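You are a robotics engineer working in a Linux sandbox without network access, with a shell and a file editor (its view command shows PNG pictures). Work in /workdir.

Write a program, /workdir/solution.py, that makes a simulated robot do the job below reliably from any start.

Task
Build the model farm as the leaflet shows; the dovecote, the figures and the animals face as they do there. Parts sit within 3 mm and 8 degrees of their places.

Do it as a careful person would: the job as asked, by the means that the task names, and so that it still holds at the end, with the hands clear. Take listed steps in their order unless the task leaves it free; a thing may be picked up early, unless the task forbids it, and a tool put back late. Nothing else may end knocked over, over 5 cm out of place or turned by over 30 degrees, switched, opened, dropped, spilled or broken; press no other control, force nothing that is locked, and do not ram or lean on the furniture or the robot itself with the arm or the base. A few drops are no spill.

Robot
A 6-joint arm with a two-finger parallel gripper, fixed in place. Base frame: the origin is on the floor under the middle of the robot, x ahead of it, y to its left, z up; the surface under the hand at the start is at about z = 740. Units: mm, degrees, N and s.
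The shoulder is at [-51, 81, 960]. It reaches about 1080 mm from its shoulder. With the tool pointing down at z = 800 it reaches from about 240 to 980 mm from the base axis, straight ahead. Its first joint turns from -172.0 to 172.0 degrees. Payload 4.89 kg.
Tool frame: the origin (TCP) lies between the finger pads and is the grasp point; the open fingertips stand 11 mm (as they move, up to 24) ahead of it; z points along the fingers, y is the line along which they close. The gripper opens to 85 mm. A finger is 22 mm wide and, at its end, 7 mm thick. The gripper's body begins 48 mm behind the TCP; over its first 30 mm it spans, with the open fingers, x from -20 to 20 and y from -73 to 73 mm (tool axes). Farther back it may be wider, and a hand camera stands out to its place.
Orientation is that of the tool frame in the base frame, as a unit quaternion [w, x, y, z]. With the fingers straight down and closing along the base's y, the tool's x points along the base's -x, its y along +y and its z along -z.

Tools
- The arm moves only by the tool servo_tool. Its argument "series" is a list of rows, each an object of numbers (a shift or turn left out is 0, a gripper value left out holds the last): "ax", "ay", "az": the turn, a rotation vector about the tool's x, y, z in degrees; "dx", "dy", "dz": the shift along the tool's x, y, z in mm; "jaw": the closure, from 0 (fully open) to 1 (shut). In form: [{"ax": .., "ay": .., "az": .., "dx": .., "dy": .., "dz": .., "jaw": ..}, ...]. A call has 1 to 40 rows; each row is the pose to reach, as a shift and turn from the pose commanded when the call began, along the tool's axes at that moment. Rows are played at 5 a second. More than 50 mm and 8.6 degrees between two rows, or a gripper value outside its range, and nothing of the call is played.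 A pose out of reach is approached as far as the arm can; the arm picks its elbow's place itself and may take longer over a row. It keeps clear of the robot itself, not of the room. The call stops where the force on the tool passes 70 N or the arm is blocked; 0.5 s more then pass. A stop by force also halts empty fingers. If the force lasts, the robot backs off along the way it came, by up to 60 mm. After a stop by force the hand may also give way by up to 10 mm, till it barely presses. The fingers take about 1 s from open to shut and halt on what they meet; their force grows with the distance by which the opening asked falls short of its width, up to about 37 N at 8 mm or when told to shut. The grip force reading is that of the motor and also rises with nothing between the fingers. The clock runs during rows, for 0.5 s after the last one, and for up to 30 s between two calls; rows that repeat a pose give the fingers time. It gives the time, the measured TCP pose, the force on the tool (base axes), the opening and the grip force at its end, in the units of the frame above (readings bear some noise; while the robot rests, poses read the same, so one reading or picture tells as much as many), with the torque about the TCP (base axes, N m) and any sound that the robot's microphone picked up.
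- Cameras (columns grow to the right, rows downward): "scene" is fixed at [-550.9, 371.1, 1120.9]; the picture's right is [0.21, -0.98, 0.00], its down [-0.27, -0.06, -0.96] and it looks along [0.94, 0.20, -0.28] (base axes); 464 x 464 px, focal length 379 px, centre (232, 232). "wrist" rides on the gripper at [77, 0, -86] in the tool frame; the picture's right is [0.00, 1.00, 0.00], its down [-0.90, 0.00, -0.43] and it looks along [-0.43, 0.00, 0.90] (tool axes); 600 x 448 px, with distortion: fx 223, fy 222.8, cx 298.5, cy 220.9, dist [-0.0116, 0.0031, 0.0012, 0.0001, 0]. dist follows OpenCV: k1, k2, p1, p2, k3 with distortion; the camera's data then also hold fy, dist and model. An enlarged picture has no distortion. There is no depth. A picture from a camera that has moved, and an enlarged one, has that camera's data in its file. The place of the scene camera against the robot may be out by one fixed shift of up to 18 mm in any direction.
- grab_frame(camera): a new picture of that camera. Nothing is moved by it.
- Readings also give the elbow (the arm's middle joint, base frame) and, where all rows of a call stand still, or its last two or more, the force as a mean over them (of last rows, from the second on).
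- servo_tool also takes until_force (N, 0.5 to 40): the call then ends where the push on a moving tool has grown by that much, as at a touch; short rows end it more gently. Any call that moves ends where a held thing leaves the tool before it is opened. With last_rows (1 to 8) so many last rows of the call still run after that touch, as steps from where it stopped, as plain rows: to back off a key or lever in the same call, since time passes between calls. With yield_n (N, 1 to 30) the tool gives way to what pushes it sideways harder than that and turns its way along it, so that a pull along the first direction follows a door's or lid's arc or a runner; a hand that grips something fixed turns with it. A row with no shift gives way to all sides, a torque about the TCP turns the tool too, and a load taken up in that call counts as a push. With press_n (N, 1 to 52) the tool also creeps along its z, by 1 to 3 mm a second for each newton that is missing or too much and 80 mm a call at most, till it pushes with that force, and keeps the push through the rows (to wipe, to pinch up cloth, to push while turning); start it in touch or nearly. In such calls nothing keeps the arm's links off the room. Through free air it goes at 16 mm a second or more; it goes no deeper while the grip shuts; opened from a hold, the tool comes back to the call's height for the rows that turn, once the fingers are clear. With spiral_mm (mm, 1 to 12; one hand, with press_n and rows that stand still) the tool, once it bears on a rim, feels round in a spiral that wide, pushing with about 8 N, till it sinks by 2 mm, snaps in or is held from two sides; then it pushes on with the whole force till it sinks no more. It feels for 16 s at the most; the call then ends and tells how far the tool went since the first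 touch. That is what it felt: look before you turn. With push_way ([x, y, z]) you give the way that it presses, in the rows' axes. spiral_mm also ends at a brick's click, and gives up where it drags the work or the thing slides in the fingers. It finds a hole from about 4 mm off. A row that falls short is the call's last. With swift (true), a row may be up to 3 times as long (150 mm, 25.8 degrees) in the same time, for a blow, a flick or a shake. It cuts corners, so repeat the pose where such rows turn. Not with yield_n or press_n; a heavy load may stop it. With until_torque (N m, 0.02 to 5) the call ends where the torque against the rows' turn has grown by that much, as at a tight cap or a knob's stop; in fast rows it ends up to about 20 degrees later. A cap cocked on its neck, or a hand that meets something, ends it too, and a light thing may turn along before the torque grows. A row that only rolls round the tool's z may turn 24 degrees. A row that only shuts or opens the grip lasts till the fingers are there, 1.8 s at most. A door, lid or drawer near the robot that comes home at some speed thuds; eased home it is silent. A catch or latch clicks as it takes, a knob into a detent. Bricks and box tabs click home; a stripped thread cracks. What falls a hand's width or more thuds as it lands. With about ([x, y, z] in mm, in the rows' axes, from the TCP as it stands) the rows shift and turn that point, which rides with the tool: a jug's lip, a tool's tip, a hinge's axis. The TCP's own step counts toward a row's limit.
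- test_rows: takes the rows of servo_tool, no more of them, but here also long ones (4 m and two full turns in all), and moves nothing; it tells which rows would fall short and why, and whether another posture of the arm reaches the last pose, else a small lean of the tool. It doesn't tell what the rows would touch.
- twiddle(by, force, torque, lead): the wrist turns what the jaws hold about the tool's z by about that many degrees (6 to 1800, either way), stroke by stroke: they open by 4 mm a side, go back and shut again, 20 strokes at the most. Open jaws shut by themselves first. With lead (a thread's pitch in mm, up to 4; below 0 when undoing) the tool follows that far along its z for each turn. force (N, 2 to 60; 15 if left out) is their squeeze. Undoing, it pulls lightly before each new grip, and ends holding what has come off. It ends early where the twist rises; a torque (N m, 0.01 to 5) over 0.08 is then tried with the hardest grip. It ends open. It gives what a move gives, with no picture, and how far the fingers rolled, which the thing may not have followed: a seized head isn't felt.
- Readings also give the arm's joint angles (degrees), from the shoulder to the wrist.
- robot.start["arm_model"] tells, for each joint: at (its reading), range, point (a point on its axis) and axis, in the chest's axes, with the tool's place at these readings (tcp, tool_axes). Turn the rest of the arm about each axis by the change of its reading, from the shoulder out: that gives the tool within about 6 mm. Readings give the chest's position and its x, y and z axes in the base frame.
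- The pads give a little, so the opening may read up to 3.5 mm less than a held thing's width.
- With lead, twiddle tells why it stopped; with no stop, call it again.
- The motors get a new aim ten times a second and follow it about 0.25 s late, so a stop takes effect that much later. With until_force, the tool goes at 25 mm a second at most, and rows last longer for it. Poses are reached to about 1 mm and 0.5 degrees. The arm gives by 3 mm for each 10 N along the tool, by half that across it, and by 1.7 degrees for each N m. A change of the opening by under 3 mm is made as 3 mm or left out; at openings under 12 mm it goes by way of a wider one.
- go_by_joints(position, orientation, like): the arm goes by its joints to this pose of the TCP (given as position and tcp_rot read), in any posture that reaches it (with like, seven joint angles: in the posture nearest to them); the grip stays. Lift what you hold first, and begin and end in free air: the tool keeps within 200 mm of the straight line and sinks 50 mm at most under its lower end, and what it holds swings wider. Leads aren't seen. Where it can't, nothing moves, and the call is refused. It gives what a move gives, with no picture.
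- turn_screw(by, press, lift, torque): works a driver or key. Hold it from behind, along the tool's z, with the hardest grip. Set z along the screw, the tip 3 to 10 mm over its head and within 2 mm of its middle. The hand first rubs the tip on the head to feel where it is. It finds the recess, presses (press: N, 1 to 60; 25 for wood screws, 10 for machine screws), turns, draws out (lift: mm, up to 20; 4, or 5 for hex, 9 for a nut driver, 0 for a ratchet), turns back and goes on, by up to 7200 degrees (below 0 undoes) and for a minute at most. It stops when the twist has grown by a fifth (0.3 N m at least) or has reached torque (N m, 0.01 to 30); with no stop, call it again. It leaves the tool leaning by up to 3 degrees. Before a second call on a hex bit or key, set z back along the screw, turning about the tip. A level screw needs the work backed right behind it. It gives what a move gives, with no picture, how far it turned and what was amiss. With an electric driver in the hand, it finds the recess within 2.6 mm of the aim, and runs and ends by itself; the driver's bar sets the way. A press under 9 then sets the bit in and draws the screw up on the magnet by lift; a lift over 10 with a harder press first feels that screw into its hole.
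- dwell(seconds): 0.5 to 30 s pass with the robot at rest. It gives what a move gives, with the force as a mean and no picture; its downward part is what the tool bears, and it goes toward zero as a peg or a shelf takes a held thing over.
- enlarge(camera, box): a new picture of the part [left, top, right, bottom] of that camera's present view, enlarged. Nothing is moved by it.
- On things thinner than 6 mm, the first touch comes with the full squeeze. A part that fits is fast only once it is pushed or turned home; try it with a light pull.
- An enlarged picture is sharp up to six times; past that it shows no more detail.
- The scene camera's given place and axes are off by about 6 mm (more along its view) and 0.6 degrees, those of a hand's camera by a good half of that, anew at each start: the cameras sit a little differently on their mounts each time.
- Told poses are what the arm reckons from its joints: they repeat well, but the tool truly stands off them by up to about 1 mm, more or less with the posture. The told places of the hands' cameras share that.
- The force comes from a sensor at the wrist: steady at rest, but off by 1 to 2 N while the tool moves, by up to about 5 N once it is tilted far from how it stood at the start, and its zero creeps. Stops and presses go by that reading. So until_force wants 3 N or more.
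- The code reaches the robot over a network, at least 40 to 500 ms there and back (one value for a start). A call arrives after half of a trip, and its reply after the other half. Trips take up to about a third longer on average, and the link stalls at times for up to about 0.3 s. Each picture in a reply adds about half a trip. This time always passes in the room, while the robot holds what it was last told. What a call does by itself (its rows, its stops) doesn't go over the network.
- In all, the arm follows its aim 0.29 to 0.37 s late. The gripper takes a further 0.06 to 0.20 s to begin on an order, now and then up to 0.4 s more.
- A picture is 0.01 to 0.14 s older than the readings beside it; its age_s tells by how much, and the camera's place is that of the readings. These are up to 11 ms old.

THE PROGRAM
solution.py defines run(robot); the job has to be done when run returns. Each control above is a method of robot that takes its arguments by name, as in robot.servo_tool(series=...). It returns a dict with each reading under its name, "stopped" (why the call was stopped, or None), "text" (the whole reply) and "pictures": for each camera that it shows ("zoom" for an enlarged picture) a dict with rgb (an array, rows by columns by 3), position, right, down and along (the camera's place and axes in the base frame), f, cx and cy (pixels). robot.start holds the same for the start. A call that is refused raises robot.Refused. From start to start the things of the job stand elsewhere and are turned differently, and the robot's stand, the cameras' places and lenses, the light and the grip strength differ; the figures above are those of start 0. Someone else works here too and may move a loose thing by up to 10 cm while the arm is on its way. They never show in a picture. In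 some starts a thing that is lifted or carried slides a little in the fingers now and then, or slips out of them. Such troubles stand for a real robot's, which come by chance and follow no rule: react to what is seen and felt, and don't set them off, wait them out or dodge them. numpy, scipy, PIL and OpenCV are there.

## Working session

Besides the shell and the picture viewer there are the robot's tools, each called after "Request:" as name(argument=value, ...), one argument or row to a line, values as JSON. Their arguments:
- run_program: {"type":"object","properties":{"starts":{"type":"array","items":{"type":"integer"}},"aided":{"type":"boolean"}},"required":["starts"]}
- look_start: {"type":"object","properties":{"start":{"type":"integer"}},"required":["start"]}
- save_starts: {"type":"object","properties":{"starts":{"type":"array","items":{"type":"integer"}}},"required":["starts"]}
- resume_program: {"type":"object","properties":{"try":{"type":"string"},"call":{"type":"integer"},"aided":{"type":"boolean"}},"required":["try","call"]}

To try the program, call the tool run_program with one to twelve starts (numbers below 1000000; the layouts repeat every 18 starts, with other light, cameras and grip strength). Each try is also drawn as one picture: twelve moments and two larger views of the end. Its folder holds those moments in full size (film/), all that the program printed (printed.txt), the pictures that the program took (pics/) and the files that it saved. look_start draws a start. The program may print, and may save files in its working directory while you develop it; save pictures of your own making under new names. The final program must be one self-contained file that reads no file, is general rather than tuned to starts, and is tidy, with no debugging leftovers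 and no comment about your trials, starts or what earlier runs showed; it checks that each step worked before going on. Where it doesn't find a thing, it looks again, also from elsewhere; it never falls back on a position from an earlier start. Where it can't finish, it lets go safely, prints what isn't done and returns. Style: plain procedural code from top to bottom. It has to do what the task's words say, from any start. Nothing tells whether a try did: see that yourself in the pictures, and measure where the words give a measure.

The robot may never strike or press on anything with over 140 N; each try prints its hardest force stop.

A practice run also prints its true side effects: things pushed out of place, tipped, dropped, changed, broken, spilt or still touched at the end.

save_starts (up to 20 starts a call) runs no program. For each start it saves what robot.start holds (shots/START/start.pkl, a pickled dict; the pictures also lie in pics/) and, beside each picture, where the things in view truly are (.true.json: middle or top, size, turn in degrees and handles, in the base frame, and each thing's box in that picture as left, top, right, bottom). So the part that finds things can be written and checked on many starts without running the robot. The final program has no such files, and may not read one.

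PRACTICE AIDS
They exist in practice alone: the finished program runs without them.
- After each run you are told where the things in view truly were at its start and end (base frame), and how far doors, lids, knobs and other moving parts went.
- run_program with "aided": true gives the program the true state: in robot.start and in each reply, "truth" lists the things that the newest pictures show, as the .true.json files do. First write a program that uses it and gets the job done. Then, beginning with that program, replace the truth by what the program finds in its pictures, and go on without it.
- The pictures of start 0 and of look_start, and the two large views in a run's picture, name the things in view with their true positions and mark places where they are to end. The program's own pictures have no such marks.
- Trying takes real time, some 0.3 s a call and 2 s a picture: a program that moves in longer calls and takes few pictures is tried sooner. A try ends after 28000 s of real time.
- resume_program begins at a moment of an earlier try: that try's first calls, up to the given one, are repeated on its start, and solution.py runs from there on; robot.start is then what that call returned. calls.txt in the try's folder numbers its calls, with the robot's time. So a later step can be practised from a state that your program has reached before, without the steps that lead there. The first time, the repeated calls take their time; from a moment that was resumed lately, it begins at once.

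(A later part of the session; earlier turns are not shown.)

```bash
cd /workdir/dev; wc -l src/*.py; cat src/a_geom.py src/b_parts.py
```

```text
  200 src/a_geom.py
  184 src/b_parts.py
   76 src/c_kinds.py
  134 src/d_see.py
  222 src/e_arm.py
  106 src/f_plate.py
  273 src/g_search.py
  173 src/h_plan.py
  234 src/i_work.py
   42 src/j_run.py
 1644 total
"""Builds the model farm of the leaflet.

All parts and the furniture are known as sets of convex pieces. The hand camera is calibrated on the green base plate,
the parts are found by fitting their shapes to pictures, and each is then gripped, stood up if it lies, led into its
socket under the camera's eye and checked there.

Lengths are in mm, angles in degrees, poses are 4 x 4 matrices. Unless told otherwise they are in the farm's frame:
the origin lies on the work board under the middle of the base plate, x runs to the right, y towards the leaflet.
"""
import functools
import itertools
from types import SimpleNamespace

import cv2
import numpy as np
from scipy import ndimage
from scipy.optimize import least_squares
from scipy.spatial import ConvexHull
from scipy.spatial.distance import cdist
from scipy.spatial.transform import Rotation

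RANDOM = np.random.default_rng(0)
X, Y, Z = np.eye(3)


# ---------------------------------------------------------------------------------------------------------- geometry

def unit(v):
    v = np.asarray(v, float)
    return v / np.maximum(np.linalg.norm(v, axis=-1, keepdims=True), 1e-9)


def pose(place=(0, 0, 0), axes=np.eye(3)):
    T = np.eye(4)
    T[:3, :3], T[:3, 3] = axes, place
    return T


def turn(axis, degrees):
    return pose(axes=Rotation.from_rotvec(np.asarray(axis) * degrees, degrees=True).as_matrix())


def inverse(T):
    return pose(-T[:3, :3].T @ T[:3, 3], T[:3, :3].T)


def apply(T, points):
    return np.asarray(points, float) @ T[:3, :3].T + T[:3, 3]


def nudge(step):
    """The pose for a shift (step[:3]) and a rotation vector (step[3:6])."""
    return pose(step[:3], Rotation.from_rotvec(step[3:6], degrees=True).as_matrix())


def turn_vector(T):
    return Rotation.from_matrix(T[:3, :3]).as_rotvec(degrees=True)


def angle(a, b):
    return float(np.degrees(np.arccos(np.clip(unit(a) @ unit(b), -1, 1))))


def turn_onto(a, b):
    """The shortest turn that takes direction a to direction b."""
    axis = np.cross(a, b)
    if np.linalg.norm(axis) < 1e-6:
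        axis = np.cross(a, X if abs(a[0]) < 0.9 else Y)
    return turn(unit(axis), angle(a, b))


def hull(material, points):
    return material, np.array(points, float)


def box(material, size, foot=(0, 0, 0)):
    """A box whose bottom has its middle at foot."""
    return hull(material, np.array(list(itertools.product((-.5, .5), (-.5, .5), (0, 1)))) * size + foot)


def lathe(material, profile, at=(0, 0, 0), sides=16):
    """A round piece about an upright axis; profile lists (radius, height)."""
    around = np.arange(sides) * 2 * np.pi / sides
    return hull(material, np.array([(r * np.cos(a), r * np.sin(a), z) for r, z in profile for a in around]) + at)


def rod(material, a, b, radius):
    way = np.subtract(b, a)
    points = lathe(material, [(radius, 0), (radius, np.linalg.norm(way))], sides=12)[1]
    return hull(material, apply(turn_onto(Z, unit(way)), points) + a)


def egg(material, middle, radii, dip=0):
    """An ellipsoid whose x axis dips by so many degrees."""
    profile = [(np.sin(a), np.cos(a)) for a in np.linspace(0, np.pi, 9)]
    points = lathe(material, profile, sides=12)[1][:, ::-1] * radii
    return hull(material, apply(turn(Y, dip), points) + middle)


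def gable(material, length, width, eaves, ridge):
    return prism(material, length / 2, [(-width / 2, eaves), (width / 2, eaves), (0, ridge)])


def arch(material, x, y, width, bottom, top):
    r = width / 2
    outline = [(-r, bottom), (r, bottom)] + [(r * np.cos(a), top - r + r * np.sin(a)) for a in np.linspace(0, np.pi, 7)]
    return hull(material, [(x + dx, y + dy, z) for dx, z in outline for dy in (-.2, .5)])


def opening(material, size, at):
    """A hole in a level face, drawn as a thin patch. One size makes it round."""
    if np.isscalar(size):
        return lathe(material, [(size / 2, -.08), (size / 2, .08)], at)
    return box(material, (*size, .16), np.subtract(at, (0, 0, .08)))


def prism(material, half_depth, outline):
    """A piece of even depth along x; outline lists (y, z)."""
    return hull(material, [(x, y, z) for x in (-half_depth, half_depth) for y, z in outline])


def solid(pieces):
    """Convex pieces as bounding planes, for tests of rays and points."""
    hulls = [ConvexHull(points) for _, points in pieces]
    planes = [h.equations[np.unique(h.equations.round(4), axis=0, return_index=True)[1]] for h in hulls]
    corners = [h.points[h.vertices] for h in hulls]
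    every = np.vstack(corners)
    middle = (every.min(0) + every.max(0)) / 2
    return SimpleNamespace(hulls=hulls, planes=np.vstack(planes), first=np.cumsum([0] + [len(p) for p in planes[:-1]]),
                           corners=corners, every=every, middle=middle,
                           radius=np.linalg.norm(every - middle, axis=1).max())


def gaps(shape, points):
    """About how far each point lies outside each piece; below zero it is inside."""
    return np.maximum.reduceat(points @ shape.planes[:, :3].T + shape.planes[:, 3], shape.first, axis=1)


def hidden(shape, points, eye, swell=-.15):
    """Which points the shape, grown by swell, hides from the eye. All is in the shape's frame."""
    start = points @ shape.planes[:, :3].T + shape.planes[:, 3] - swell
    rate = (eye - points) @ shape.planes[:, :3].T
    share = -start / np.where(np.abs(rate) < 1e-9, 1e-9, rate)
    enter = np.maximum.reduceat(np.where(rate <= -1e-9, share, 0), shape.first, axis=1)
    leave = np.minimum.reduceat(np.where(rate > -1e-9, share, 1), shape.first, axis=1)
    return (np.maximum(enter, 0) < np.minimum(leave, 1)).any(1)


def edge_samples(h, spacing):
    """Rows of a point, the edge's direction and the normals of its two faces, along the edges of a convex hull."""
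    normals, rows = h.equations[:, :3], []
    for face, corner in itertools.product(range(len(h.simplices)), range(3)):
        other = h.neighbors[face, corner]
        a, b = h.points[np.delete(h.simplices[face], corner)]
        length = np.linalg.norm(b - a)
        if other > face and normals[face] @ normals[other] < .9999 and length > .8:
            count = max(1, int(length / spacing))
            rows += [(*(a + (b - a) * (k + .5) / count), *(b - a) / length, *normals[face], *normals[other])
                     for k in range(count)]
    return np.array(rows)


def face_samples(h, area):
    """Rows of a point and its normal, one for so much area of a convex hull's surface."""
    triangles = h.points[h.simplices]
    areas = np.linalg.norm(np.cross(triangles[:, 1] - triangles[:, 0], triangles[:, 2] - triangles[:, 0]), axis=1)
    count = max(1, round(h.area / area))
    faces = np.searchsorted(np.cumsum(areas) / areas.sum(), (np.arange(count) + .5) / count)
    points = np.einsum("ni,nij->nj", RANDOM.dirichlet((1, 1, 1), count), triangles[faces])
    return np.hstack([points, h.equations[faces, :3]])


def bare_samples(shape, samples):
    """Joins the pieces' samples in random order, leaving out buried ones; the first column numbers the piece."""
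    rows = RANDOM.permutation(np.vstack([np.insert(rows, 0, index, axis=1) for index, rows in enumerate(samples)]))
    outside = gaps(shape, rows[:, 1:4])
    outside[np.arange(len(rows)), rows[:, 0].astype(int)] = 1
    return rows[outside.min(1) > .02]


def model(pieces, spacing=1.5, area=2.):
    """A solid with samples of its edges (rim) and of its surface (skin). Wide roofs, whose edges are ribbed, get few."""
    shape = solid(pieces)
    materials = np.array([material for material, _ in pieces])
    holes = np.array([np.ptp(points[:, 2]) < .2 for _, points in pieces])
    ribbed = (materials != WOOD) & [np.ptp(points[:, 1]) > 100 for _, points in pieces]
    rim = bare_samples(shape, [edge_samples(h, spacing * (4 if few else 1)) for h, few in zip(shape.hulls, ribbed)])
    rim[holes[rim[:, 0].astype(int)]] *= [1] * 7 + [-1, -1, 1] * 2  # the walls of a hole face inwards
    shape.rim = SimpleNamespace(piece=rim[:, 0], at=rim[:, 1:4], way=rim[:, 4:7], left=rim[:, 7:10], right=rim[:, 10:13],
                                sharp=(rim[:, 7:10] * rim[:, 10:13]).sum(1) < .8)
    skin = bare_samples(shape, [face_samples(h, area) for h in shape.hulls])
    shape.skin = SimpleNamespace(material=materials[skin[:, 0].astype(int)], at=skin[:, 1:4], normal=skin[:, 4:7],
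                                 area=area)
    return shape


def trimmed(shape, keep):
    """The shape with only some of its rim samples."""
    rim = SimpleNamespace(**{name: rows[keep] for name, rows in vars(shape.rim).items()})
    return SimpleNamespace(**{**vars(shape), "rim": rim})


# ------------------------------------------------------------------------------------------------------------ shapes

(OCHRE, WALNUT, TILE, STONE, RECESS, BRASS, LEAF, MOSS, GREY, WHITE, BLACK, BLUE, RED, CLOAK, STRAW, LILAC,
 GRASS, WOOD) = range(18)
TABLE, TRAY_TOP, SOCKET_FLOOR, PLATE_TOP = -12, 9, 10, 20
TABLE_HEIGHT = 740  # above the floor


def long_wall():
    return [box(OCHRE, (130, 12, 75))]


def short_wall():
    pieces = [box(OCHRE, (12, 38, 75))]
    for side in (-1, 1):
        pieces += [box(BLACK, (.8, 12, 18.4), (side * 6.1, 0, 36.9))]
        pieces += [box(BLUE, (1.0, 7.2, 20.2), (side * 5.8, y, 36.3)) for y in (-9.5, 9.5)]
    return pieces


def post():
    return [box(WALNUT, (14, 14, 63)), lathe(STRAW, [(3.1, 62), (3.0, 70.6), (1.9, 73)])]


def beam():
    return [box(WALNUT, (140, 18, 12))] + [opening(BLACK, 7, (x, 0, z)) for x in (-59, 59) for z in (0, 12)]


def barn_roof():
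    return [box(WALNUT, (104, 56, 7)), box(WALNUT, (150, 106, 3.9), (0, 0, 7.4)), gable(TILE, 150, 106, 10.5, 33.4),
            box(OCHRE, (18, 18, 30), (0, 0, 24)), opening(BLACK, (12.0, 12.0), (0, 0, 54))]


def dovecote_foot():
    return [box(STONE, (48, 48, 60)), opening(RECESS, (32.9, 33.1), (0, 0, 60)), arch(BLUE, 0, -24, 18.2, 10.4, 43.9)]


def dovecote_loft():
    return ([box(STONE, (32, 32, 9)), box(STONE, (48, 48, 42), (0, 0, 8)), opening(RECESS, (33, 33), (0, 0, 50)),
             box(LEAF, (42, 1, 5.3), (0, -23.9, 16.6))] + [arch(BLACK, x, -24, 8, 23.5, 36) for x in (-13, 0, 13)])


def dovecote_roof():
    slopes = np.vstack([box(TILE, (56, 56, 10.5), (0, 0, 8.5))[1], box(TILE, (16, 16, 1), (0, 0, 34.1))[1]])
    return [box(TILE, (32, 32, 9)), hull(TILE, slopes), box(TILE, (16, 16, 13), (0, 0, 34)),
            opening(BLACK, 7.2, (0, 0, 47))]


def finial():
    return [lathe(BRASS, [(2.1, 0), (2.7, 1), (3.0, 13)]), lathe(BRASS, [(7, 12.0), (7, 22.1), (2.5, 25.5)]),
            egg(BRASS, (0, 0, 29.0), (4.4, 4.5, 4.4)), lathe(BRASS, [(1.7, 31), (.5, 42)], sides=12)]


def well():
    return [box(STONE, (38, 38, 32)), opening(BLACK, 16.1, (0, 0, 32))] + [opening(BLACK, 5.8, (x, 0, 32)) for x in (-13.9, 14.0)]


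def canopy():
    return ([lathe(BLACK, [(1.5, 0), (2.2, 1.5), (2.2, 42)], (x, 0, 0), 12) for x in (-14.0, 14.0)]
            + [rod(WALNUT, (-13, 0, 31.3), (13, 0, 31.2), 2.7), box(WALNUT, (37.1, 16.8, 9), (0, 0, 40.6)),
               gable(TILE, 40, 22, 49.4, 57)])


def cypress():
    return [box(WALNUT, (16, 16, 12.3)),
            lathe(LEAF, [(7.4, 11.3), (11.0, 20), (12.6, 32), (12.4, 50), (10.1, 70), (6.8, 90), (.8, 110)], sides=12)]


def donkey():
    pieces = [box(MOSS, (48, 18, 11.7)), egg(GREY, (-1.8, 0, 36.8), (19.4, 8.6, 8.5)),
              rod(GREY, (11.8, 0, 39.9), (18.3, 0, 50.2), 4.2), egg(BLACK, (22.8, 0, 49.9), (7.1, 4.2, 4.3), 20)]
    for side in (-1, 1):
        pieces += [rod(GREY, (x, side * 4.2, 9), (x, side * 3.9, 32), 2.0) for x in (-14.1, 9.7)]
        pieces += [rod(BLACK, (18.3, side * 2, 52), (17.3, side * 3.5, 60.1), 1.3)]
    return pieces


def sheep():
    pieces = [box(MOSS, (32, 18, 12.2)), egg(WHITE, (-2.1, 0, 29.0), (12.9, 8.6, 8.5)),
              rod(WHITE, (7.0, 0, 31), (11.8, 0, 37.8), 4.1), egg(BLACK, (15.0, 0, 37.7), (7.2, 4.3, 4.3), 20)]
    for side in (-1, 1):
        pieces += [rod(BLACK, (x, side * 4.0, 11), (x, side * 4.1, 25), 2.1) for x in (-9.8, 6.5)]
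        pieces += [rod(BLACK, (12.0, side * 2, 40.3), (11, side * 6.7, 41), 1.3)]
    return pieces


def figure(dress, hat, extras):
    pieces = [box(MOSS, (22, 22, 12.0)), lathe(dress, [(10.5, 11), (8.5, 46.0), (4.0, 52.0)]),
              egg(STRAW, (0, 0, 56.5), (5.5, 5.5, 5.5)), lathe(hat, [(9.5, 61.0), (9.5, 62.5)]),
              lathe(hat, [(5.0, 62), (4.6, 68.0)])]
    for side in (-1, 1):
        pieces += [rod(dress, (side * 8.0, 0, 47.5), (side * 10.6, -2.0, 37.5), 2.5),
                   rod(dress, (side * 10.6, -2.0, 37.5), (side * 4.5, -8.5, 34.0), 2.3)]
    return pieces + extras


def shepherd():
    return figure(CLOAK, BLACK, [rod(STRAW, (7.1, -10.8, 11), (6.9, -10.6, 64), 1)])


def flower_seller():
    apron = [(x, y + dy, z) for x in (-5.6, 5.5) for y, z in ((-10.7, 13.4), (-10.9, 33)) for dy in (0, 2)]
    lavender = [(x, y, z) for w, z in ((0.9, 30), (6.4, 47)) for x in (-w, w) for y in (-12.0, -10)]
    return figure(RED, STRAW, [hull(OCHRE, apron), hull(LILAC, lavender)])


def hen_keeper():
    return figure(WHITE, BLUE, [egg(STRAW, (0, -8.8, 39.8), (5.1, 4.0, 6.3)), box(RED, (8.0, 1.8, 4.0), (0, -9.1, 47.1))])


def bulk(build):
    """What the fingers feel of a part; for the finely shaped ones it is plainer than their looks."""
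    pieces = build()
    if build is donkey:
        return [pieces[0], box(GREY, (38, 17, 36), (-2, 0, 12)), box(GREY, (20, 17, 16), (19, 0, 40))]
    if build is sheep:
        return [pieces[0], box(WHITE, (25, 17, 25), (-2, 0, 12)), box(BLACK, (14, 17, 12), (15, 0, 30))]
    if build in FIGURES:
        return [pieces[0], lathe(WHITE, [(10.4, 12), (9.6, 46)], sides=10), lathe(WHITE, [(7, 45), (7, 67)])]
    if build is finial:
        return [pieces[0], lathe(BRASS, [(7, 12), (7, 22)]), lathe(BRASS, [(1.9, 21), (1.7, 42)])]
    return pieces[:1] if build is short_wall else pieces


FIGURES = (shepherd, flower_seller, hen_keeper)

# The plate's sockets: x, y and their size.
SOCKETS = [(-75, 70, 131, 13), (-134, 39, 13, 39), (-16, 39, 13, 39), (-134, -3, 15, 15), (-16, -3, 15, 15),
           (-75, 25, 49, 19), (50, -48, 39, 39), (80, 45, 49, 49), (27, 62, 17, 17), (132, 55, 17, 17),
           (-73, -60, 33, 19), (-127, -58, 23, 23), (-15, -58, 23, 23), (115, -52, 23, 23)]


def slab(material, *spans):
    return hull(material, list(itertools.product(*spans)))


def plate():
    return ([slab(GRASS, (-160, 150), (-88, 88), (SOCKET_FLOOR, PLATE_TOP))]
            + [opening(BLACK, size, (x, y, PLATE_TOP)) for x, y, *size in SOCKETS])


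def furniture():
    """The table, the work board, the plate, the two trays and the two holders."""
    return [slab(WOOD, (-570, 560), (-254, 550), (-40, TABLE)), slab(WOOD, (-425, 415), (-209, 119), (TABLE, 0)),
            slab(WOOD, (-160, 150), (-88, 88), (0, PLATE_TOP)), slab(WOOD, (-410, -185), (-25, 112), (0, TRAY_TOP)),
            slab(WOOD, (185, 403), (-90, 112), (0, TRAY_TOP)), slab(WOOD, (350, 410), (-155, -125), (0, 24)),
            slab(WOOD, (80, 110), (-180, -150), (0, 12))]


def leaflet():
    """The room that the leaflet on its stand may take."""
    return [hull(WHITE, [(x, y, z) for x in (-135, 440) for y, z in ((135, TABLE), (275, 280), (520, TABLE))])]


def finger_tip(gap):
    """How far the fingertips stand ahead of the TCP."""
    return np.sqrt(57.5 ** 2 - (gap / 2 - 5.7) ** 2) - 33.2


@functools.cache
def hand(gap):
    """The hand in the tool's frame, opened by gap. cloud samples all of it; front is what its camera can see of it."""
    h, t = gap / 2, finger_tip(gap)
    elbow = 62 + gap * .14
    sides = [(11, [(h, t), (h + 7.3, t), (h, t - 38), (h + 7.3, t - 38)]),
             (12, [(h + 7, t - 7), (h + 13, t - 7), (h + 32, t - 46), (h + 32, t - 56), (h + 1, t - 50), (h + 1, t - 38)]),
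             (19.5, [(h + 1, t - 39), (h + 14, t - 39), (h + 14, t - 48), (h + 1, t - 50), (7, -75), (20, -80)]),
             (14, [(h + 20, t - 46), (h + 32, t - 46), (elbow, -62), (elbow, -100), (20, -100)])]
    pieces = [prism(BLACK, depth, np.multiply(outline, (side, 1))) for depth, outline in sides for side in (-1, 1)]
    pieces += [prism(BLACK, 20, [(-16, -48), (16, -48), (42, -78), (-42, -78)]), lathe(BLACK, [(38, -78), (40, -190)]),
               box(BLACK, (35, 28, 52), (-37.5, 0, -112)), box(BLACK, (42, 14, 33), (55, 0, -125)),
               hull(BLACK, [(x, y, z) for y in (-14, 14) for x, z in ((64, -76), (87, -62), (98, -88), (73, -106))])]
    shape = solid(pieces)
    shape.front = solid(pieces[:10])
    edges = bare_samples(shape, [edge_samples(h, 4) for h in shape.hulls])
    faces = bare_samples(shape, [face_samples(h, 30) for h in shape.hulls])
    points = np.vstack([edges[:, 1:4], faces[faces[:, 6] > -.7, 1:4]])
    coarse = np.where(points[:, 2:] > t - 25, points // 4, points // 9 + 100)
    points = np.vstack([shape.every, points[np.unique(coarse, axis=0, return_index=True)[1]]])
    shape.cloud = np.vstack([points[points[:, 2] > -130], lathe(BLACK, [(45, z) for z in (-145, -165, -190)])[1],
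                             lathe(BLACK, [(r, z) for r in (70, 110, 150) for z in (-195, -290)], sides=12)[1]])
    return shape
```

```bash
cd /workdir/dev; cat src/c_kinds.py src/d_see.py
```

```text
# ------------------------------------------------------------------------------------------------------------- kinds

# For each shape: how many turns about its upright axis look alike, how deep it goes into its place, and the slots
# that the trays have for it.
KINDS = {long_wall: (2, 10, [(-275, 80)]), short_wall: (2, 10, [(-389.5, 80), (-389.5, 5)]),
         post: (4, 10, [(-325, 10), (-275, 10)]), donkey: (1, 10, [(-220, 10)]), beam: (2, 10, []),
         barn_roof: (2, 7, []), well: (2, 10, [(300, 65)]), dovecote_foot: (1, 10, [(220, 65)]), canopy: (2, 10, []),
         dovecote_loft: (1, 8, []), dovecote_roof: (4, 8, []), finial: (8, 12, []),
         cypress: (4, 10, [(375, 80), (375, 10)]), sheep: (1, 10, [(325, -70)]), shepherd: (1, 10, [(210, -20)]),
         flower_seller: (1, 10, [(265, -20)]), hen_keeper: (1, 10, [(320, -10)])}

# The leaflet's steps in their order: the shape, its place and the shapes that it is lined up with, if not the plate.
STEPS = [(long_wall, (-75, 70, 10), []), (short_wall, (-134, 39, 10), []), (short_wall, (-16, 39, 10), []),
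         (post, (-134, -3, 10), []), (post, (-16, -3, 10), []), (donkey, (-75, 25, 10), []),
         (beam, (-75, -3, 73), [post]), (barn_roof, (-75, 35, 78), []),
         (well, (50, -48, 10), []), (dovecote_foot, (80, 45, 10), []),
         (canopy, (50, -48, 32), [well]), (dovecote_loft, (80, 45, 62), [dovecote_foot]),
         (dovecote_roof, (80, 45, 104), [dovecote_loft]), (finial, (80, 45, 139), [dovecote_roof]),
         (cypress, (27, 62, 10), []), (cypress, (132, 55, 10), []), (sheep, (-73, -60, 10), []),
         (shepherd, (-127, -58, 10), []), (flower_seller, (-15, -58, 10), []), (hen_keeper, (115, -52, 10), [])]

SIGHTS = unit([p for p in itertools.product(range(-2, 3), repeat=3) if 2 in np.abs(p)])
SPOTS = 200


def resting_faces(shape, centre, tipping):
    """The directions that can point down with the shape at rest, even if it is tipped by so many degrees."""
    planes = ConvexHull(shape.every - centre).equations
    faces = []
    for normal in planes[np.argsort(-planes[:, 3]), :3]:
        rays = apply(turn_onto(Z, normal), [apply(turn(Z, a) @ turn(X, tipping), Z) for a in range(0, 360, 45)])
        exits = planes[(rays @ planes[:, :3].T / -planes[:, 3]).argmax(1), :3]
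        if (exits @ normal > .9995).all() and all(face @ normal < .99 for face in faces):
            faces.append(normal)
    return faces


def edges_seen(shape, eye):
    chosen = facing_edges(shape, eye)[0][:2 * SPOTS]
    return chosen[~hidden(shape, shape.rim.at[chosen], eye, -.05)]


def make_kind(build):
    folds, depth, slots = KINDS[build]
    shape, body = model(build()), model(bulk(build))
    centre = np.average([(c.min(0) + c.mean(0) * 2 + c.max(0)) / 4 for c in body.corners], 0, [h.volume for h in body.hulls])
    spots, normals = shape.skin.at[:SPOTS], shape.skin.normal[:SPOTS]
    showing = np.array([np.maximum(normals @ way, 0) * ~hidden(shape, spots, 500 * way, -.05) for way in SIGHTS])
    lines = np.array([np.resize(edges_seen(shape, 500 * way), SPOTS) for way in SIGHTS])
    alike = [turn(Z, 360 * k / folds) for k in range(folds)]
    if build in (beam, long_wall):
        alike += [T @ pose(2 * shape.middle) @ turn(X, 180) for T in alike]
    corners = body.every[ConvexHull(body.every).vertices]
    carved = build in (donkey, sheep, cypress, *FIGURES)
    true = trimmed(shape, (shape.rim.piece == 0) | (RANDOM.random(len(shape.rim.at)) < (.15 if carved else 1)))
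    marks = trimmed(shape, cdist(shape.rim.at * (-1, -1, 1), shape.rim.at).min(1) > 1.2) if folds == 1 else None
    return SimpleNamespace(build=build, name=build.__name__.replace("_", " "), shape=shape, body=body, true=true,
                           marks=marks, centre=centre, alike=alike, depth=depth, slots=slots, lines=lines,
                           showing=showing.astype(np.float32), corners=corners, grips=None,
                           cloud=np.vstack([corners, body.rim.at[:250], body.skin.at[:150]]),
                           lies=[-Z] + resting_faces(body, centre, 0), rests=resting_faces(body, centre, 4))


def make_parts(lawn):
    """One record for each part and one for each place; places are in the order of the steps."""
    kinds = {build: make_kind(build) for build in KINDS}
    parts = [SimpleNamespace(kind=kinds[build], pose=None, last=None, failed=[]) for build, _, _ in STEPS]
    places = []
    for build, at, bearers in STEPS:
        pieces = [(material, points + spot) for other, spot, _ in STEPS if other in bearers for material, points in other()]
        near = np.linalg.norm((lawn.rim.at - at)[:, :2], axis=1) < 130
        seat = model(pieces, 1., 1e4) if bearers else trimmed(lawn, near)
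        places.append(SimpleNamespace(kind=kinds[build], pose=pose(at), bearers=bearers, seat=seat, tries=0))
    return parts, places


# ---------------------------------------------------------------------------------------------------------- pictures

def make_view(picture):
    """A picture with its camera's pose as told (base frame); place_view() puts it into the farm's frame.

    light holds the picture without its gamma: blur does not shift the edges in that.
    """
    rgb = np.ascontiguousarray(picture["rgb"], np.uint8)
    axes = Rotation.from_matrix(np.array([picture["right"], picture["down"], picture["along"]]).T).as_matrix()
    return SimpleNamespace(told=pose(picture["position"], axes), told_f=picture["f"],
                           centre=np.array([picture["cx"], picture["cy"]]) - .5,
                           rgb=rgb, light=(rgb / np.float32(255)) ** 2.2, edges=None, size=np.array(rgb.shape[1::-1]))


def place_view(view, farm, mount):
    """farm is the farm's pose in the base frame; mount is the camera's error: shift, turn and zoom in percent."""
    view.pose = inverse(farm) @ view.told @ nudge(mount)
    view.eye, view.f = view.pose[:3, 3], view.told_f * (1 + mount[6] / 100)
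    return view


def project(view, points):
    local = (points - view.eye) @ view.pose[:3, :3]
    return view.centre + view.f * local[..., :2] / np.maximum(local[..., 2:], 1)


def in_frame(view, pixels, margin=1):
    return ((pixels >= margin) & (pixels <= view.size - 1 - margin)).all(-1)


def sample(image, pixels):
    """The image's values at an array of pixels, rows by columns by 2."""
    pixels = np.clip(pixels, -9, 9999).astype(np.float32)
    return cv2.remap(image, pixels[..., 0], pixels[..., 1], cv2.INTER_LINEAR, borderMode=cv2.BORDER_REPLICATE)


def in_sight(view, points, others):
    """Which points lie in the picture and behind none of the others, given as (shape, pose, swell)."""
    clear = in_frame(view, project(view, points), 3)
    if not clear.any():
        return clear
    middle = points.mean(0)
    extent = np.linalg.norm(points - middle, axis=1).max()
    way = view.eye - middle
    for shape, T, swell in others:
        offset = apply(T, shape.middle) - middle
        aside = offset - way * np.clip(offset @ way / (way @ way), 0, 1)
        if np.linalg.norm(aside) < shape.radius + extent + 3 and clear.any():
            back = inverse(T)
            clear[clear] = ~hidden(shape, apply(back, points[clear]), apply(back, view.eye), swell)
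    return clear


def facing_edges(shape, eye):
    """The numbers of the rim samples that make an edge for this eye, and which of all samples are contours."""
    rim = shape.rim
    left, right = (rim.left * (eye - rim.at)).sum(1), (rim.right * (eye - rim.at)).sum(1)
    return np.flatnonzero((left * right < 0) | (rim.sharp & (left > 0))), left * right < 0


def outline(shape, T, view, others, most=500):
    """The numbers of the rim samples that should show as edges, and which of these are contours."""
    chosen, contour = facing_edges(shape, apply(inverse(T), view.eye))
    chosen = chosen[:most][in_sight(view, apply(T, shape.rim.at[chosen[:most]]), [(shape, T, -.05)] + others)]
    return chosen, contour[chosen]


def edge_frames(view, points, ways):
    """For points on edges: their pixels, the edges' normals in the picture and the pixels per mm."""
    pixels = project(view, points)
    along = unit(project(view, points + ways * .1) - pixels)
    return pixels, along[:, ::-1] * (1, -1), view.f / ((points - view.eye) @ view.pose[:3, 2])


def find_edges(view, pixels, normals, reach):
    """Looks across each expected edge, up to reach pixels; gives the offset and the contrast of the edge found."""
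    steps = np.arange(-np.ceil(reach) - 3, np.ceil(reach) + 3.1, .5)
    line = pixels[:, None] + normals[:, None] * steps[:, None]
    sideways = normals[:, None, ::-1] * (1.5, -1.5)
    light = np.mean([sample(view.light, line + k * sideways) for k in (-1, 0, 1)], axis=0)
    colours = light ** (1 / 2.2)
    slope, contrast = (np.linalg.norm(ndimage.gaussian_filter1d(profile, 1.6, axis=1, order=1, mode="nearest"), axis=2)
                       for profile in (light, colours))
    contrast = 2 * contrast[:, 1:-1] / (colours.mean((1, 2))[:, None] + .1)
    before, here, after = slope[:, :-2], slope[:, 1:-1], slope[:, 2:]
    peaks = (here >= before) & (here > after) & (np.abs(steps[1:-1]) <= reach + .5)
    merit = peaks * np.sqrt(contrast) * np.exp(-(steps[1:-1] / reach) ** 2)
    best = np.arange(len(pixels)), merit.argmax(1)
    curve = np.minimum(before[best] - 2 * here[best] + after[best], -1e-9)
    offset = steps[1:-1][best[1]] + np.clip(.25 * (before[best] - after[best]) / curve, -.25, .25)
    return offset, contrast[best] * peaks[best]


def fit_pose(shape, T, views, others, reaches=(2, 1.5, 1, .7, .5), slack=None, around=None):
    """Moves a shape till its edges lie on those in the views. Gives its pose and each view's share of matched edges.

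    reaches are the search ranges of the rounds in mm. slack says how far the shape is expected to lie from T, as
    shifts and turns along the axes of the pose around.
    """
    around = pose(apply(T, shape.middle)) if around is None else around
    slack = np.array((10, 10, 10, 20, 20, 20) if slack is None else slack, float)
    start, step, shares = inverse(around) @ T, np.zeros(6), []
    for reach in reaches:
        rates, misses, weights, shares = [], [], [], []
        for view in views:
            chosen, contour = outline(shape, T, view, others + view.hand)
            if len(chosen) < 8:
                shares.append(np.nan)
                continue
            points = apply(T, shape.rim.at[chosen])
            pixels, normals, scale = edge_frames(view, points, shape.rim.way[chosen] @ T[:3, :3].T)
            offset, contrast = find_edges(view, pixels, normals, max(1.5, reach * scale.mean()))
            moved = [around @ nudge(step + .01 * e) @ start for e in np.eye(6)]
            rates.append(np.array([((project(view, apply(M, shape.rim.at[chosen])) - pixels) * normals).sum(1) * 100
                                   for M in moved]).T / scale[:, None])
            misses.append(offset / scale)
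            trust = np.clip(contrast / .06 - .15, 0, 1)
            weight = np.where(contour, 1, .5) * np.minimum(1, scale.mean() / 3)
            weights.append(trust * weight)
            hit = np.abs(offset) < np.maximum(1, .45 * scale)
            shares.append(float(np.average(hit * np.minimum(1, trust * 3), weights=weight)))
        if not rates:
            break
        rates, misses, weights = np.vstack(rates), np.concatenate(misses), np.concatenate(weights)
        change = np.zeros(6)
        for width in (reach, .6 * reach, .4 * reach, .35 * reach):
            w = weights / (1 + ((misses - rates @ change) / width) ** 2) ** 2
            change = np.linalg.solve(rates.T @ (rates * w[:, None]) + np.diag(slack ** -2.),
                                     rates.T @ (w * misses) - step / slack ** 2)
        step = step + change
        T = around @ nudge(step) @ start
    return T, np.array(shares)
```

```bash
cd /workdir/dev; cat src/e_arm.py src/f_plate.py
```

```text
# ----------------------------------------------------------------------------------------------------------- heights

MAP_CORNER, MAP_SIZE = np.array([-800, -400]), (850, 1600)
MARGINS = (1, 3, 7)


def raise_heights(heights, shape, T):
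    """Enters a shape's upper side into a height map of 1 mm cells."""
    planes = shape.planes @ inverse(T)
    for corners, faces in zip(shape.corners, np.split(planes, shape.first[1:])):
        corners = apply(T, corners)[:, :2] - MAP_CORNER
        x0, y0 = np.maximum(corners.min(0), 0).astype(int)
        x1, y1 = np.clip(corners.max(0) + 2, 0, MAP_SIZE[::-1]).astype(int)
        x, y = np.arange(x0, x1) + MAP_CORNER[0], np.arange(y0, y1)[:, None] + MAP_CORNER[1]
        top, bottom = np.full((len(y), len(x)), 1e4), np.full((len(y), len(x)), -1e4)
        for a, b, c, d in faces:
            if c > -1e-4:
                top = np.minimum(top, (.2 * np.hypot(a, b) - d - a * x - b * y) / max(c, 1e-4))
            else:
                bottom = np.maximum(bottom, (.2 * np.hypot(a, b) - d - a * x - b * y) / c)
        patch = heights[y0:y1, x0:x1]
        patch[:] = np.where(top >= bottom, np.maximum(patch, top), patch)
    return heights


def map_heights(job, without=None):
    """Maps the furniture and all known parts but one, as they are and widened by each of the margins."""
    job.heights = job.ground.copy()
    for part in job.parts:
        if part is not without and part.pose is not None:
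            raise_heights(job.heights, part.kind.body, part.pose)
    job.wide = [cv2.dilate(job.heights, cv2.getStructuringElement(cv2.MORPH_ELLIPSE, (2 * m + 1, 2 * m + 1)))
                for m in MARGINS]


def cells(points):
    column = np.clip((points[..., 0] + (.5 - MAP_CORNER[0])).astype(np.int32), 0, MAP_SIZE[1] - 1)
    return np.clip((points[..., 1] + (.5 - MAP_CORNER[1])).astype(np.int32), 0, MAP_SIZE[0] - 1) * MAP_SIZE[1] + column


def spread(poses, points):
    """The points as each of the poses places them."""
    return points.astype(np.float32) @ poses[:, :3, :3].astype(np.float32).swapaxes(1, 2) + poses[:, None, :3, 3].astype(np.float32)


def headroom(maps, poses, cloud):
    """For each map and pose: how high the cloud stays above the map."""
    room = [np.zeros((len(maps), 0))]
    for first in range(0, len(poses), 100):
        points = spread(poses[first:first + 100], cloud)
        where = cells(points)
        room.append([(points[..., 2] - heights.take(where)).min(1) for heights in maps])
    return np.hstack(room)


# --------------------------------------------------------------------------------------------------------------- arm

def posture(job, tools):
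    """For tool poses: the span from shoulder to wrist, the wrist's distance from the robot's column, the fifth
    joint's axis and the last joint's angle."""
    tools = job.farm @ tools
    z = tools[..., :3, 2]
    wrist = tools[..., :3, 3] - 242 * z - job.shoulder
    radius = np.hypot(wrist[..., 0], wrist[..., 1])
    swing = np.arctan2(wrist[..., 1], wrist[..., 0]) - np.arcsin(np.minimum(1, 133.9 / radius))
    across = np.stack([-np.sin(swing), np.cos(swing), 0 * swing], -1)
    axis = unit(np.cross(across, z))
    span = np.linalg.norm(np.cross(wrist + 100 * axis, across), axis=-1)
    x = tools[..., :3, 0]
    roll = np.degrees(np.arctan2((np.cross(axis, x) * z).sum(-1), (axis * x).sum(-1)))
    return span, radius, axis @ job.farm[:3, :3], roll


def reachable(job, tools, spare=0):
    span, radius, _, roll = posture(job, tools)
    return (span < 812 - spare) & (span > 215 + spare) & (radius > 215 + spare) & (np.abs(roll) < 173 - spare / 2)


def raised(T, height):
    return pose((0, 0, height)) @ T


def glide(job, start, end, stride=45.):
    """Poses from start to end: the TCP goes straight, the tool tilts the short way and the last joint turns evenly."""
    rolls = posture(job, np.array([start, end]))[3]
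    count = max(1, int(np.ceil(np.linalg.norm(end[:3, 3] - start[:3, 3]) / stride)))
    while True:
        shares = np.linspace(0, 1, count + 1)
        poses = start + (end - start) * shares[:, None, None]
        z = poses[:, :3, 2] = unit(poses[:, :3, 2])
        axis, roll = posture(job, poses)[2], np.radians(np.interp(shares, (0, 1), rolls))[:, None]
        poses[:, :3, 0] = axis * np.cos(roll) + np.cross(z, axis) * np.sin(roll)
        poses[:, :3, 1] = np.cross(z, poses[:, :3, 0])
        turns = Rotation.from_matrix(poses[:-1, :3, :3].swapaxes(1, 2) @ poses[1:, :3, :3]).magnitude()
        if np.degrees(turns.max()) < 8:
            return list(poses[1:])
        count += 1


def read(job, reply):
    job.told = pose(reply["position"], Rotation.from_quat(reply["tcp_rot"], scalar_first=True).as_matrix())
    job.tool = inverse(job.farm) @ job.told
    job.gap = reply["grip_width"]
    job.force = np.array(reply.get("mean force", reply["contact_force"])) @ job.farm[:3, :3]


def move(job, poses, gap=None, **options):
    """Leads the tool through the poses and tells whether it got to the last.

    Rows count from the commanded pose, which is not told; job.aim reckons it and is drawn towards the readings.
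    """
    for first in range(0, len(poses), 36):
        series = []
        for T in poses[first:first + 36]:
            step = inverse(job.aim) @ T
            row = dict(zip(("dx", "dy", "dz", "ax", "ay", "az"), np.r_[step[:3, 3], turn_vector(step)].round(3).tolist()))
            series.append(row if gap is None else dict(row, jaw=float(np.clip(1 - gap / 85, 0, 1))))
        reply = job.robot.servo_tool(series=series, **options)
        read(job, reply)
        trace(job, "move", reply, T, options)  # DEV
        off = inverse(T) @ job.tool
        far = np.linalg.norm(off[:3, 3])
        job.aim = job.tool if reply["stopped"] or far > 1.6 else T @ nudge(np.r_[off[:3, 3], turn_vector(off)] / 4)
        if reply["stopped"] or far > 6:
            return False
    return True


def go(job, target, gap=None, stride=45., **options):
    """Goes straight to a pose and comes to rest there."""
    return move(job, glide(job, job.tool, target, stride) + [target] * 2, gap, **options)


def cruise_height(job, start, end, cloud):
    """The TCP height at which the cloud clears all things between two poses."""
    poses = np.array([start] + glide(job, start, end, 12))
    return (poses[:, 2, 3] - headroom(job.wide[-1:], poses, cloud)[0]).max()


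def set_jaw(job, gap):
    reply = job.robot.servo_tool(series=[{"jaw": float(np.clip(1 - gap / 85, 0, 1))}] * 3)
    read(job, reply)
    trace(job, "move", reply, job.tool, {"jaw": gap})  # DEV


def feel(job, way, steps, force=4):
    """Moves the tool along a direction in such steps till it meets something. Tells whether it did."""
    poses = [pose(way * length) @ job.aim for length in np.cumsum(steps)]
    return not move(job, poses + poses[-1:], until_force=force)


def clear_of_all(job, tool, gap):
    """The tool's pose, raised till the hand clears everything however far it is shut."""
    cloud = np.vstack([hand(round(gap * share)).cloud for share in (0, .5, 1)])
    return raised(tool, max(0, 9 - headroom(job.wide[1:2], tool[None], cloud)[0, 0]))


def travel(job, target, gap=None, load=np.zeros((0, 3))):
    """Goes up, over everything in the way and down to the target. load is a cloud of what the hand holds."""
    cloud = np.vstack([hand(round(job.gap)).cloud, hand(round(job.gap if gap is None else gap)).cloud, load])
    level = cruise_height(job, job.tool, target, cloud) + 18
    up, over = (raised(T, max(0, level - T[2, 3])) for T in (job.tool, target))
    poses = glide(job, job.tool, up, 30) + [up] * 2 if up[2, 3] > job.tool[2, 3] else []
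    poses += glide(job, up, over) + [over] * 2
    poses += glide(job, over, target, 25) + [target] * 2 if over[2, 3] > target[2, 3] else []
    return move(job, poses, gap)


# ------------------------------------------------------------------------------------------------------------ camera

def snap(job, points):
    """An enlarged picture from the hand's camera that just holds the points."""
    camera = job.tool @ job.camera @ nudge(job.mount)
    local = apply(inverse(camera), points)
    pixels = np.clip(job.lens.centre + job.lens.told_f * local[:, :2] / np.maximum(local[:, 2:], 1), 0, job.lens.size)
    half = min(max(50, *np.ptp(pixels, axis=0) * (.5, .67) + 3), job.lens.size[0] / 2 - 3) * np.array([1, .747])
    middle = np.clip((pixels.min(0) + pixels.max(0)) / 2, half, job.lens.size - half)
    reply = job.robot.enlarge(camera="wrist", box=np.r_[middle - half, middle + half].astype(int).tolist())
    view = place_view(make_view(reply["pictures"]["zoom"]), job.farm, job.mount)
    view.tool, view.hand = job.told, [(hand(round(job.gap)).front, job.tool, 1)]
    trace(job, "snap", view)  # DEV
    return view


def cube(middle, half):
    return np.array(list(itertools.product((-1, 1), repeat=3))) * half + middle


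def viewpoint(job, target, azimuth, slant, distance, side=None):
    """A tool pose, high above all loose parts, from which the camera sees the target about as wished. The azimuth
    tells where the camera stands, seen from the target; side tells where it should lie, seen from the tool."""
    leans = [np.eye(4)] + [turn(apply(turn(Z, a), X), lean) for lean in (14, 28, 40) for a in range(0, 360, 30)]
    axes = np.array([lean @ turn(Z, yaw) @ turn(X, 180) for lean in leans for yaw in range(0, 360, 20)])
    rays = unit([(x, y, 1) for x in (-.45, 0, .45) for y in (-.27, -.5)]) @ job.camera[:3, :3].T
    offsets = np.array([job.camera[:3, 3] + ray * distance * k for ray in rays for k in (1, 1.15, 1.35)])
    tools = np.repeat(axes[:, None], len(offsets), 1)
    tools[..., :3, 3] = target - spread(axes, offsets)
    tools = tools.reshape(-1, 4, 4)
    tools = tools[reachable(job, tools, 12) & (tools[:, 2, 3] > 150)]
    sight = (tools @ job.camera)[:, :3, 3] - target
    wish = apply(turn(Z, azimuth) @ turn(Y, slant), Z)
    seconds = np.maximum(np.linalg.norm(tools[:, :3, 3] - job.tool[:3, 3], axis=1) / 220,
                         np.abs(posture(job, tools)[3] - posture(job, job.tool)[3]) / 40)
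    cost = (np.linalg.norm(unit(sight) - wish, axis=1) * 8 + np.linalg.norm(sight, axis=1) / distance * 4
            + (1 + tools[:, 2, 2]) * 3 + seconds * .4)
    if side is not None:
        cost -= tools[:, :3, 0] @ apply(turn(Z, side), X) * 8
    tools = tools[np.argsort(cost)[:400]]
    clear = headroom(job.wide[-1:], tools, hand(85).cloud[::3])[0] > 40
    return tools[clear.argmax()] if clear.any() else None


def look(job, middle, half, azimuth, slant, distance, side=None):
    """Takes the camera to a viewpoint and pictures a box. Gives a list of one view, or of none."""
    tool = viewpoint(job, middle, azimuth, slant, distance, side)
    if tool is None:
        return []
    if not travel(job, tool):
        read(job, job.robot.dwell(seconds=1))
    return [snap(job, cube(middle, half))]


# ------------------------------------------------------------------------------------------------------------- plate

def match_plate(view, level):
    """Looks for the plate in a view whose frame has the board at this level. Gives a merit and the plate's pose."""
    cell, count = 3, 400
    ray = apply(view.pose, (*(view.size / 2 - view.centre) / view.f, 1)) - view.eye
    middle = view.eye + ray * np.clip((level + PLATE_TOP - view.eye[2]) / min(ray[2], -1e-3), 0, 1200)
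    x, y = np.meshgrid(*[(np.arange(count) - count / 2) * cell + m for m in middle[:2]])
    pixels = project(view, np.dstack([x, y, 0 * x + level + PLATE_TOP]))
    red, green, blue = np.log(sample(view.rgb, pixels).astype(np.float32) + 8).transpose(2, 0, 1)
    seen = in_frame(view, pixels).astype(np.float32)
    olive = green - red + .3 * np.clip(green - blue, 0, .5) - .3 * np.clip(4.2 - green, 0, 1)
    usual = cv2.blur(olive * seen, (151, 151)) / (cv2.blur(seen, (151, 151)) + 1e-3)
    olive = np.clip((olive - usual - .07) / .06, -1, 1) * seen
    u, v = np.meshgrid(*[(np.arange(141) - 70) * cell] * 2)
    pattern = np.where((abs(u) < 155) & (abs(v) < 90), 1, -.5 * ((abs(u) < 175) & (abs(v) < 110)))
    for sx, sy, length, width in SOCKETS:
        pattern[(abs(u - sx) < length / 2) & (abs(v - sy) < width / 2)] = -2
    best = -1, None
    for yaw in range(0, 360, 3):
        turned = cv2.warpAffine(pattern.astype(np.float32), cv2.getRotationMatrix2D((70, 70), -yaw, 1), (141, 141))
        _, merit, _, (i, j) = cv2.minMaxLoc(cv2.filter2D(olive, -1, turned / np.abs(pattern).sum().item()))
        if merit > best[0]:
            best = merit, pose((x[j, i], y[j, i], level)) @ turn(Z, yaw)
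    return best


def set_farm(job, farm):
    job.farm = farm
    job.aim = job.tool = inverse(farm) @ job.told


def find_plate(job):
    """Finds the plate roughly: by the start's pictures first, then by searching round the robot from high up."""
    level = TABLE_HEIGHT - TABLE
    guesses = [match_plate(place_view(make_view(picture), job.farm, job.mount), level)
               for picture in job.robot.start["pictures"].values()]
    spots = [T[:3, 3] for _, T in sorted(guesses, key=lambda guess: -guess[0])] + [job.tool[:3, 3]]
    spots += [apply(turn(Z, a), 620 * X) for a in (0, 35, 70, -35, -70)]
    for spot in spots[:1] + spots:
        over = pose((*spot[:2], level + 350), job.tool[:3, :3])
        if not reachable(job, over) or not go(job, raised(job.tool, over[2, 3] - job.tool[2, 3])) or not go(job, over):
            continue
        view = snap(job, cube((*spot[:2], level), (230, 230, 0)))
        merit, T = match_plate(view, level)
        trace(job, "plate", merit, [g[0] for g in guesses])  # DEV
        if merit > .45:
            set_farm(job, T)
            return place_view(view, job.farm, job.mount)
    return None


def socket_edges(view, reach, others):
    """Finds the near rims of the sockets. Gives points on them, their outward normals and the pixels found."""
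    points, normals = [], []
    for x, y, *size in SOCKETS:
        for normal, share in itertools.product((X, -X, Y, -Y), np.linspace(-.33, .33, 5)):
            points.append((x, y, PLATE_TOP) + (normal / 2 + np.cross(Z, normal) * share) * (*size, 0))
            normals.append(normal)
    points, normals = np.array(points), np.array(normals)
    keep = (((view.eye - points) * normals).sum(1) > 0) & in_sight(view, points, others + view.hand)
    points, normals = points[keep], normals[keep]
    if not keep.any():
        return points, normals, points[:, :2]
    steps = np.arange(-reach - 1.5, reach + 1.5, .04)
    pixels = project(view, points[:, None] + normals[:, None] * steps[:, None])
    slope = ndimage.gaussian_filter1d(sample(view.light, pixels)[..., 1], 12, order=1, mode="nearest")
    best = np.arange(len(points)), (slope * (np.abs(steps) < reach)).argmax(1)
    keep = (slope[best] > .0006) & (np.abs(steps[best[1]]) < reach - .05)
    return points[keep], normals[keep], pixels[best][keep]


def calibrate(job):
    """Pictures the plate from several sides and solves for its pose and for the hand camera's true place."""
    first = find_plate(job)
    if first is None:
        return False
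    map_heights(job)
    views = [first]
    for azimuth, slant, side in ((-135, 35, 180), (-90, 40, -90), (-45, 35, 0), (45, 25, 60), (0, 0, -60)):
        views += look(job, PLATE_TOP * Z, (150, 85, 0), azimuth, slant, 290, side)
    return solve_mount(job, views)


def solve_mount(job, views):
    rough, guess = job.farm, np.zeros(13)

    def misses(x):
        rows = [x[6:] / (40, 40, 60, 4, 4, 4, 3)]
        for view, (points, normals, pixels) in zip(views, found):
            place_view(view, rough @ nudge(x), x[6:])
            rays = np.c_[(pixels - view.centre) / view.f, np.ones(len(pixels))] @ view.pose[:3, :3].T
            rows.append(((view.eye + rays * (PLATE_TOP - view.eye[2]) / rays[:, 2:] - points) * normals).sum(1))
        return np.concatenate(rows)

    for reach in (9, 8, 5, 3, 1.5, 1):
        found = [socket_edges(place_view(view, rough @ nudge(guess), guess[6:]), reach, []) for view in views]
        fit = least_squares(misses, guess, loss="cauchy", f_scale=reach / 4)
        guess = fit.x
    set_farm(job, rough @ nudge(guess[:6] * (1, 1, 1, 0, 0, 1)))
    job.mount = guess[6:]
    job.plate_views = [place_view(view, job.farm, job.mount) for view in views]
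    trace(job, "calibrated", guess, len(fit.fun), np.median(np.abs(fit.fun)))  # DEV
    return len(fit.fun) > 250 and np.median(np.abs(fit.fun)) < .3
```

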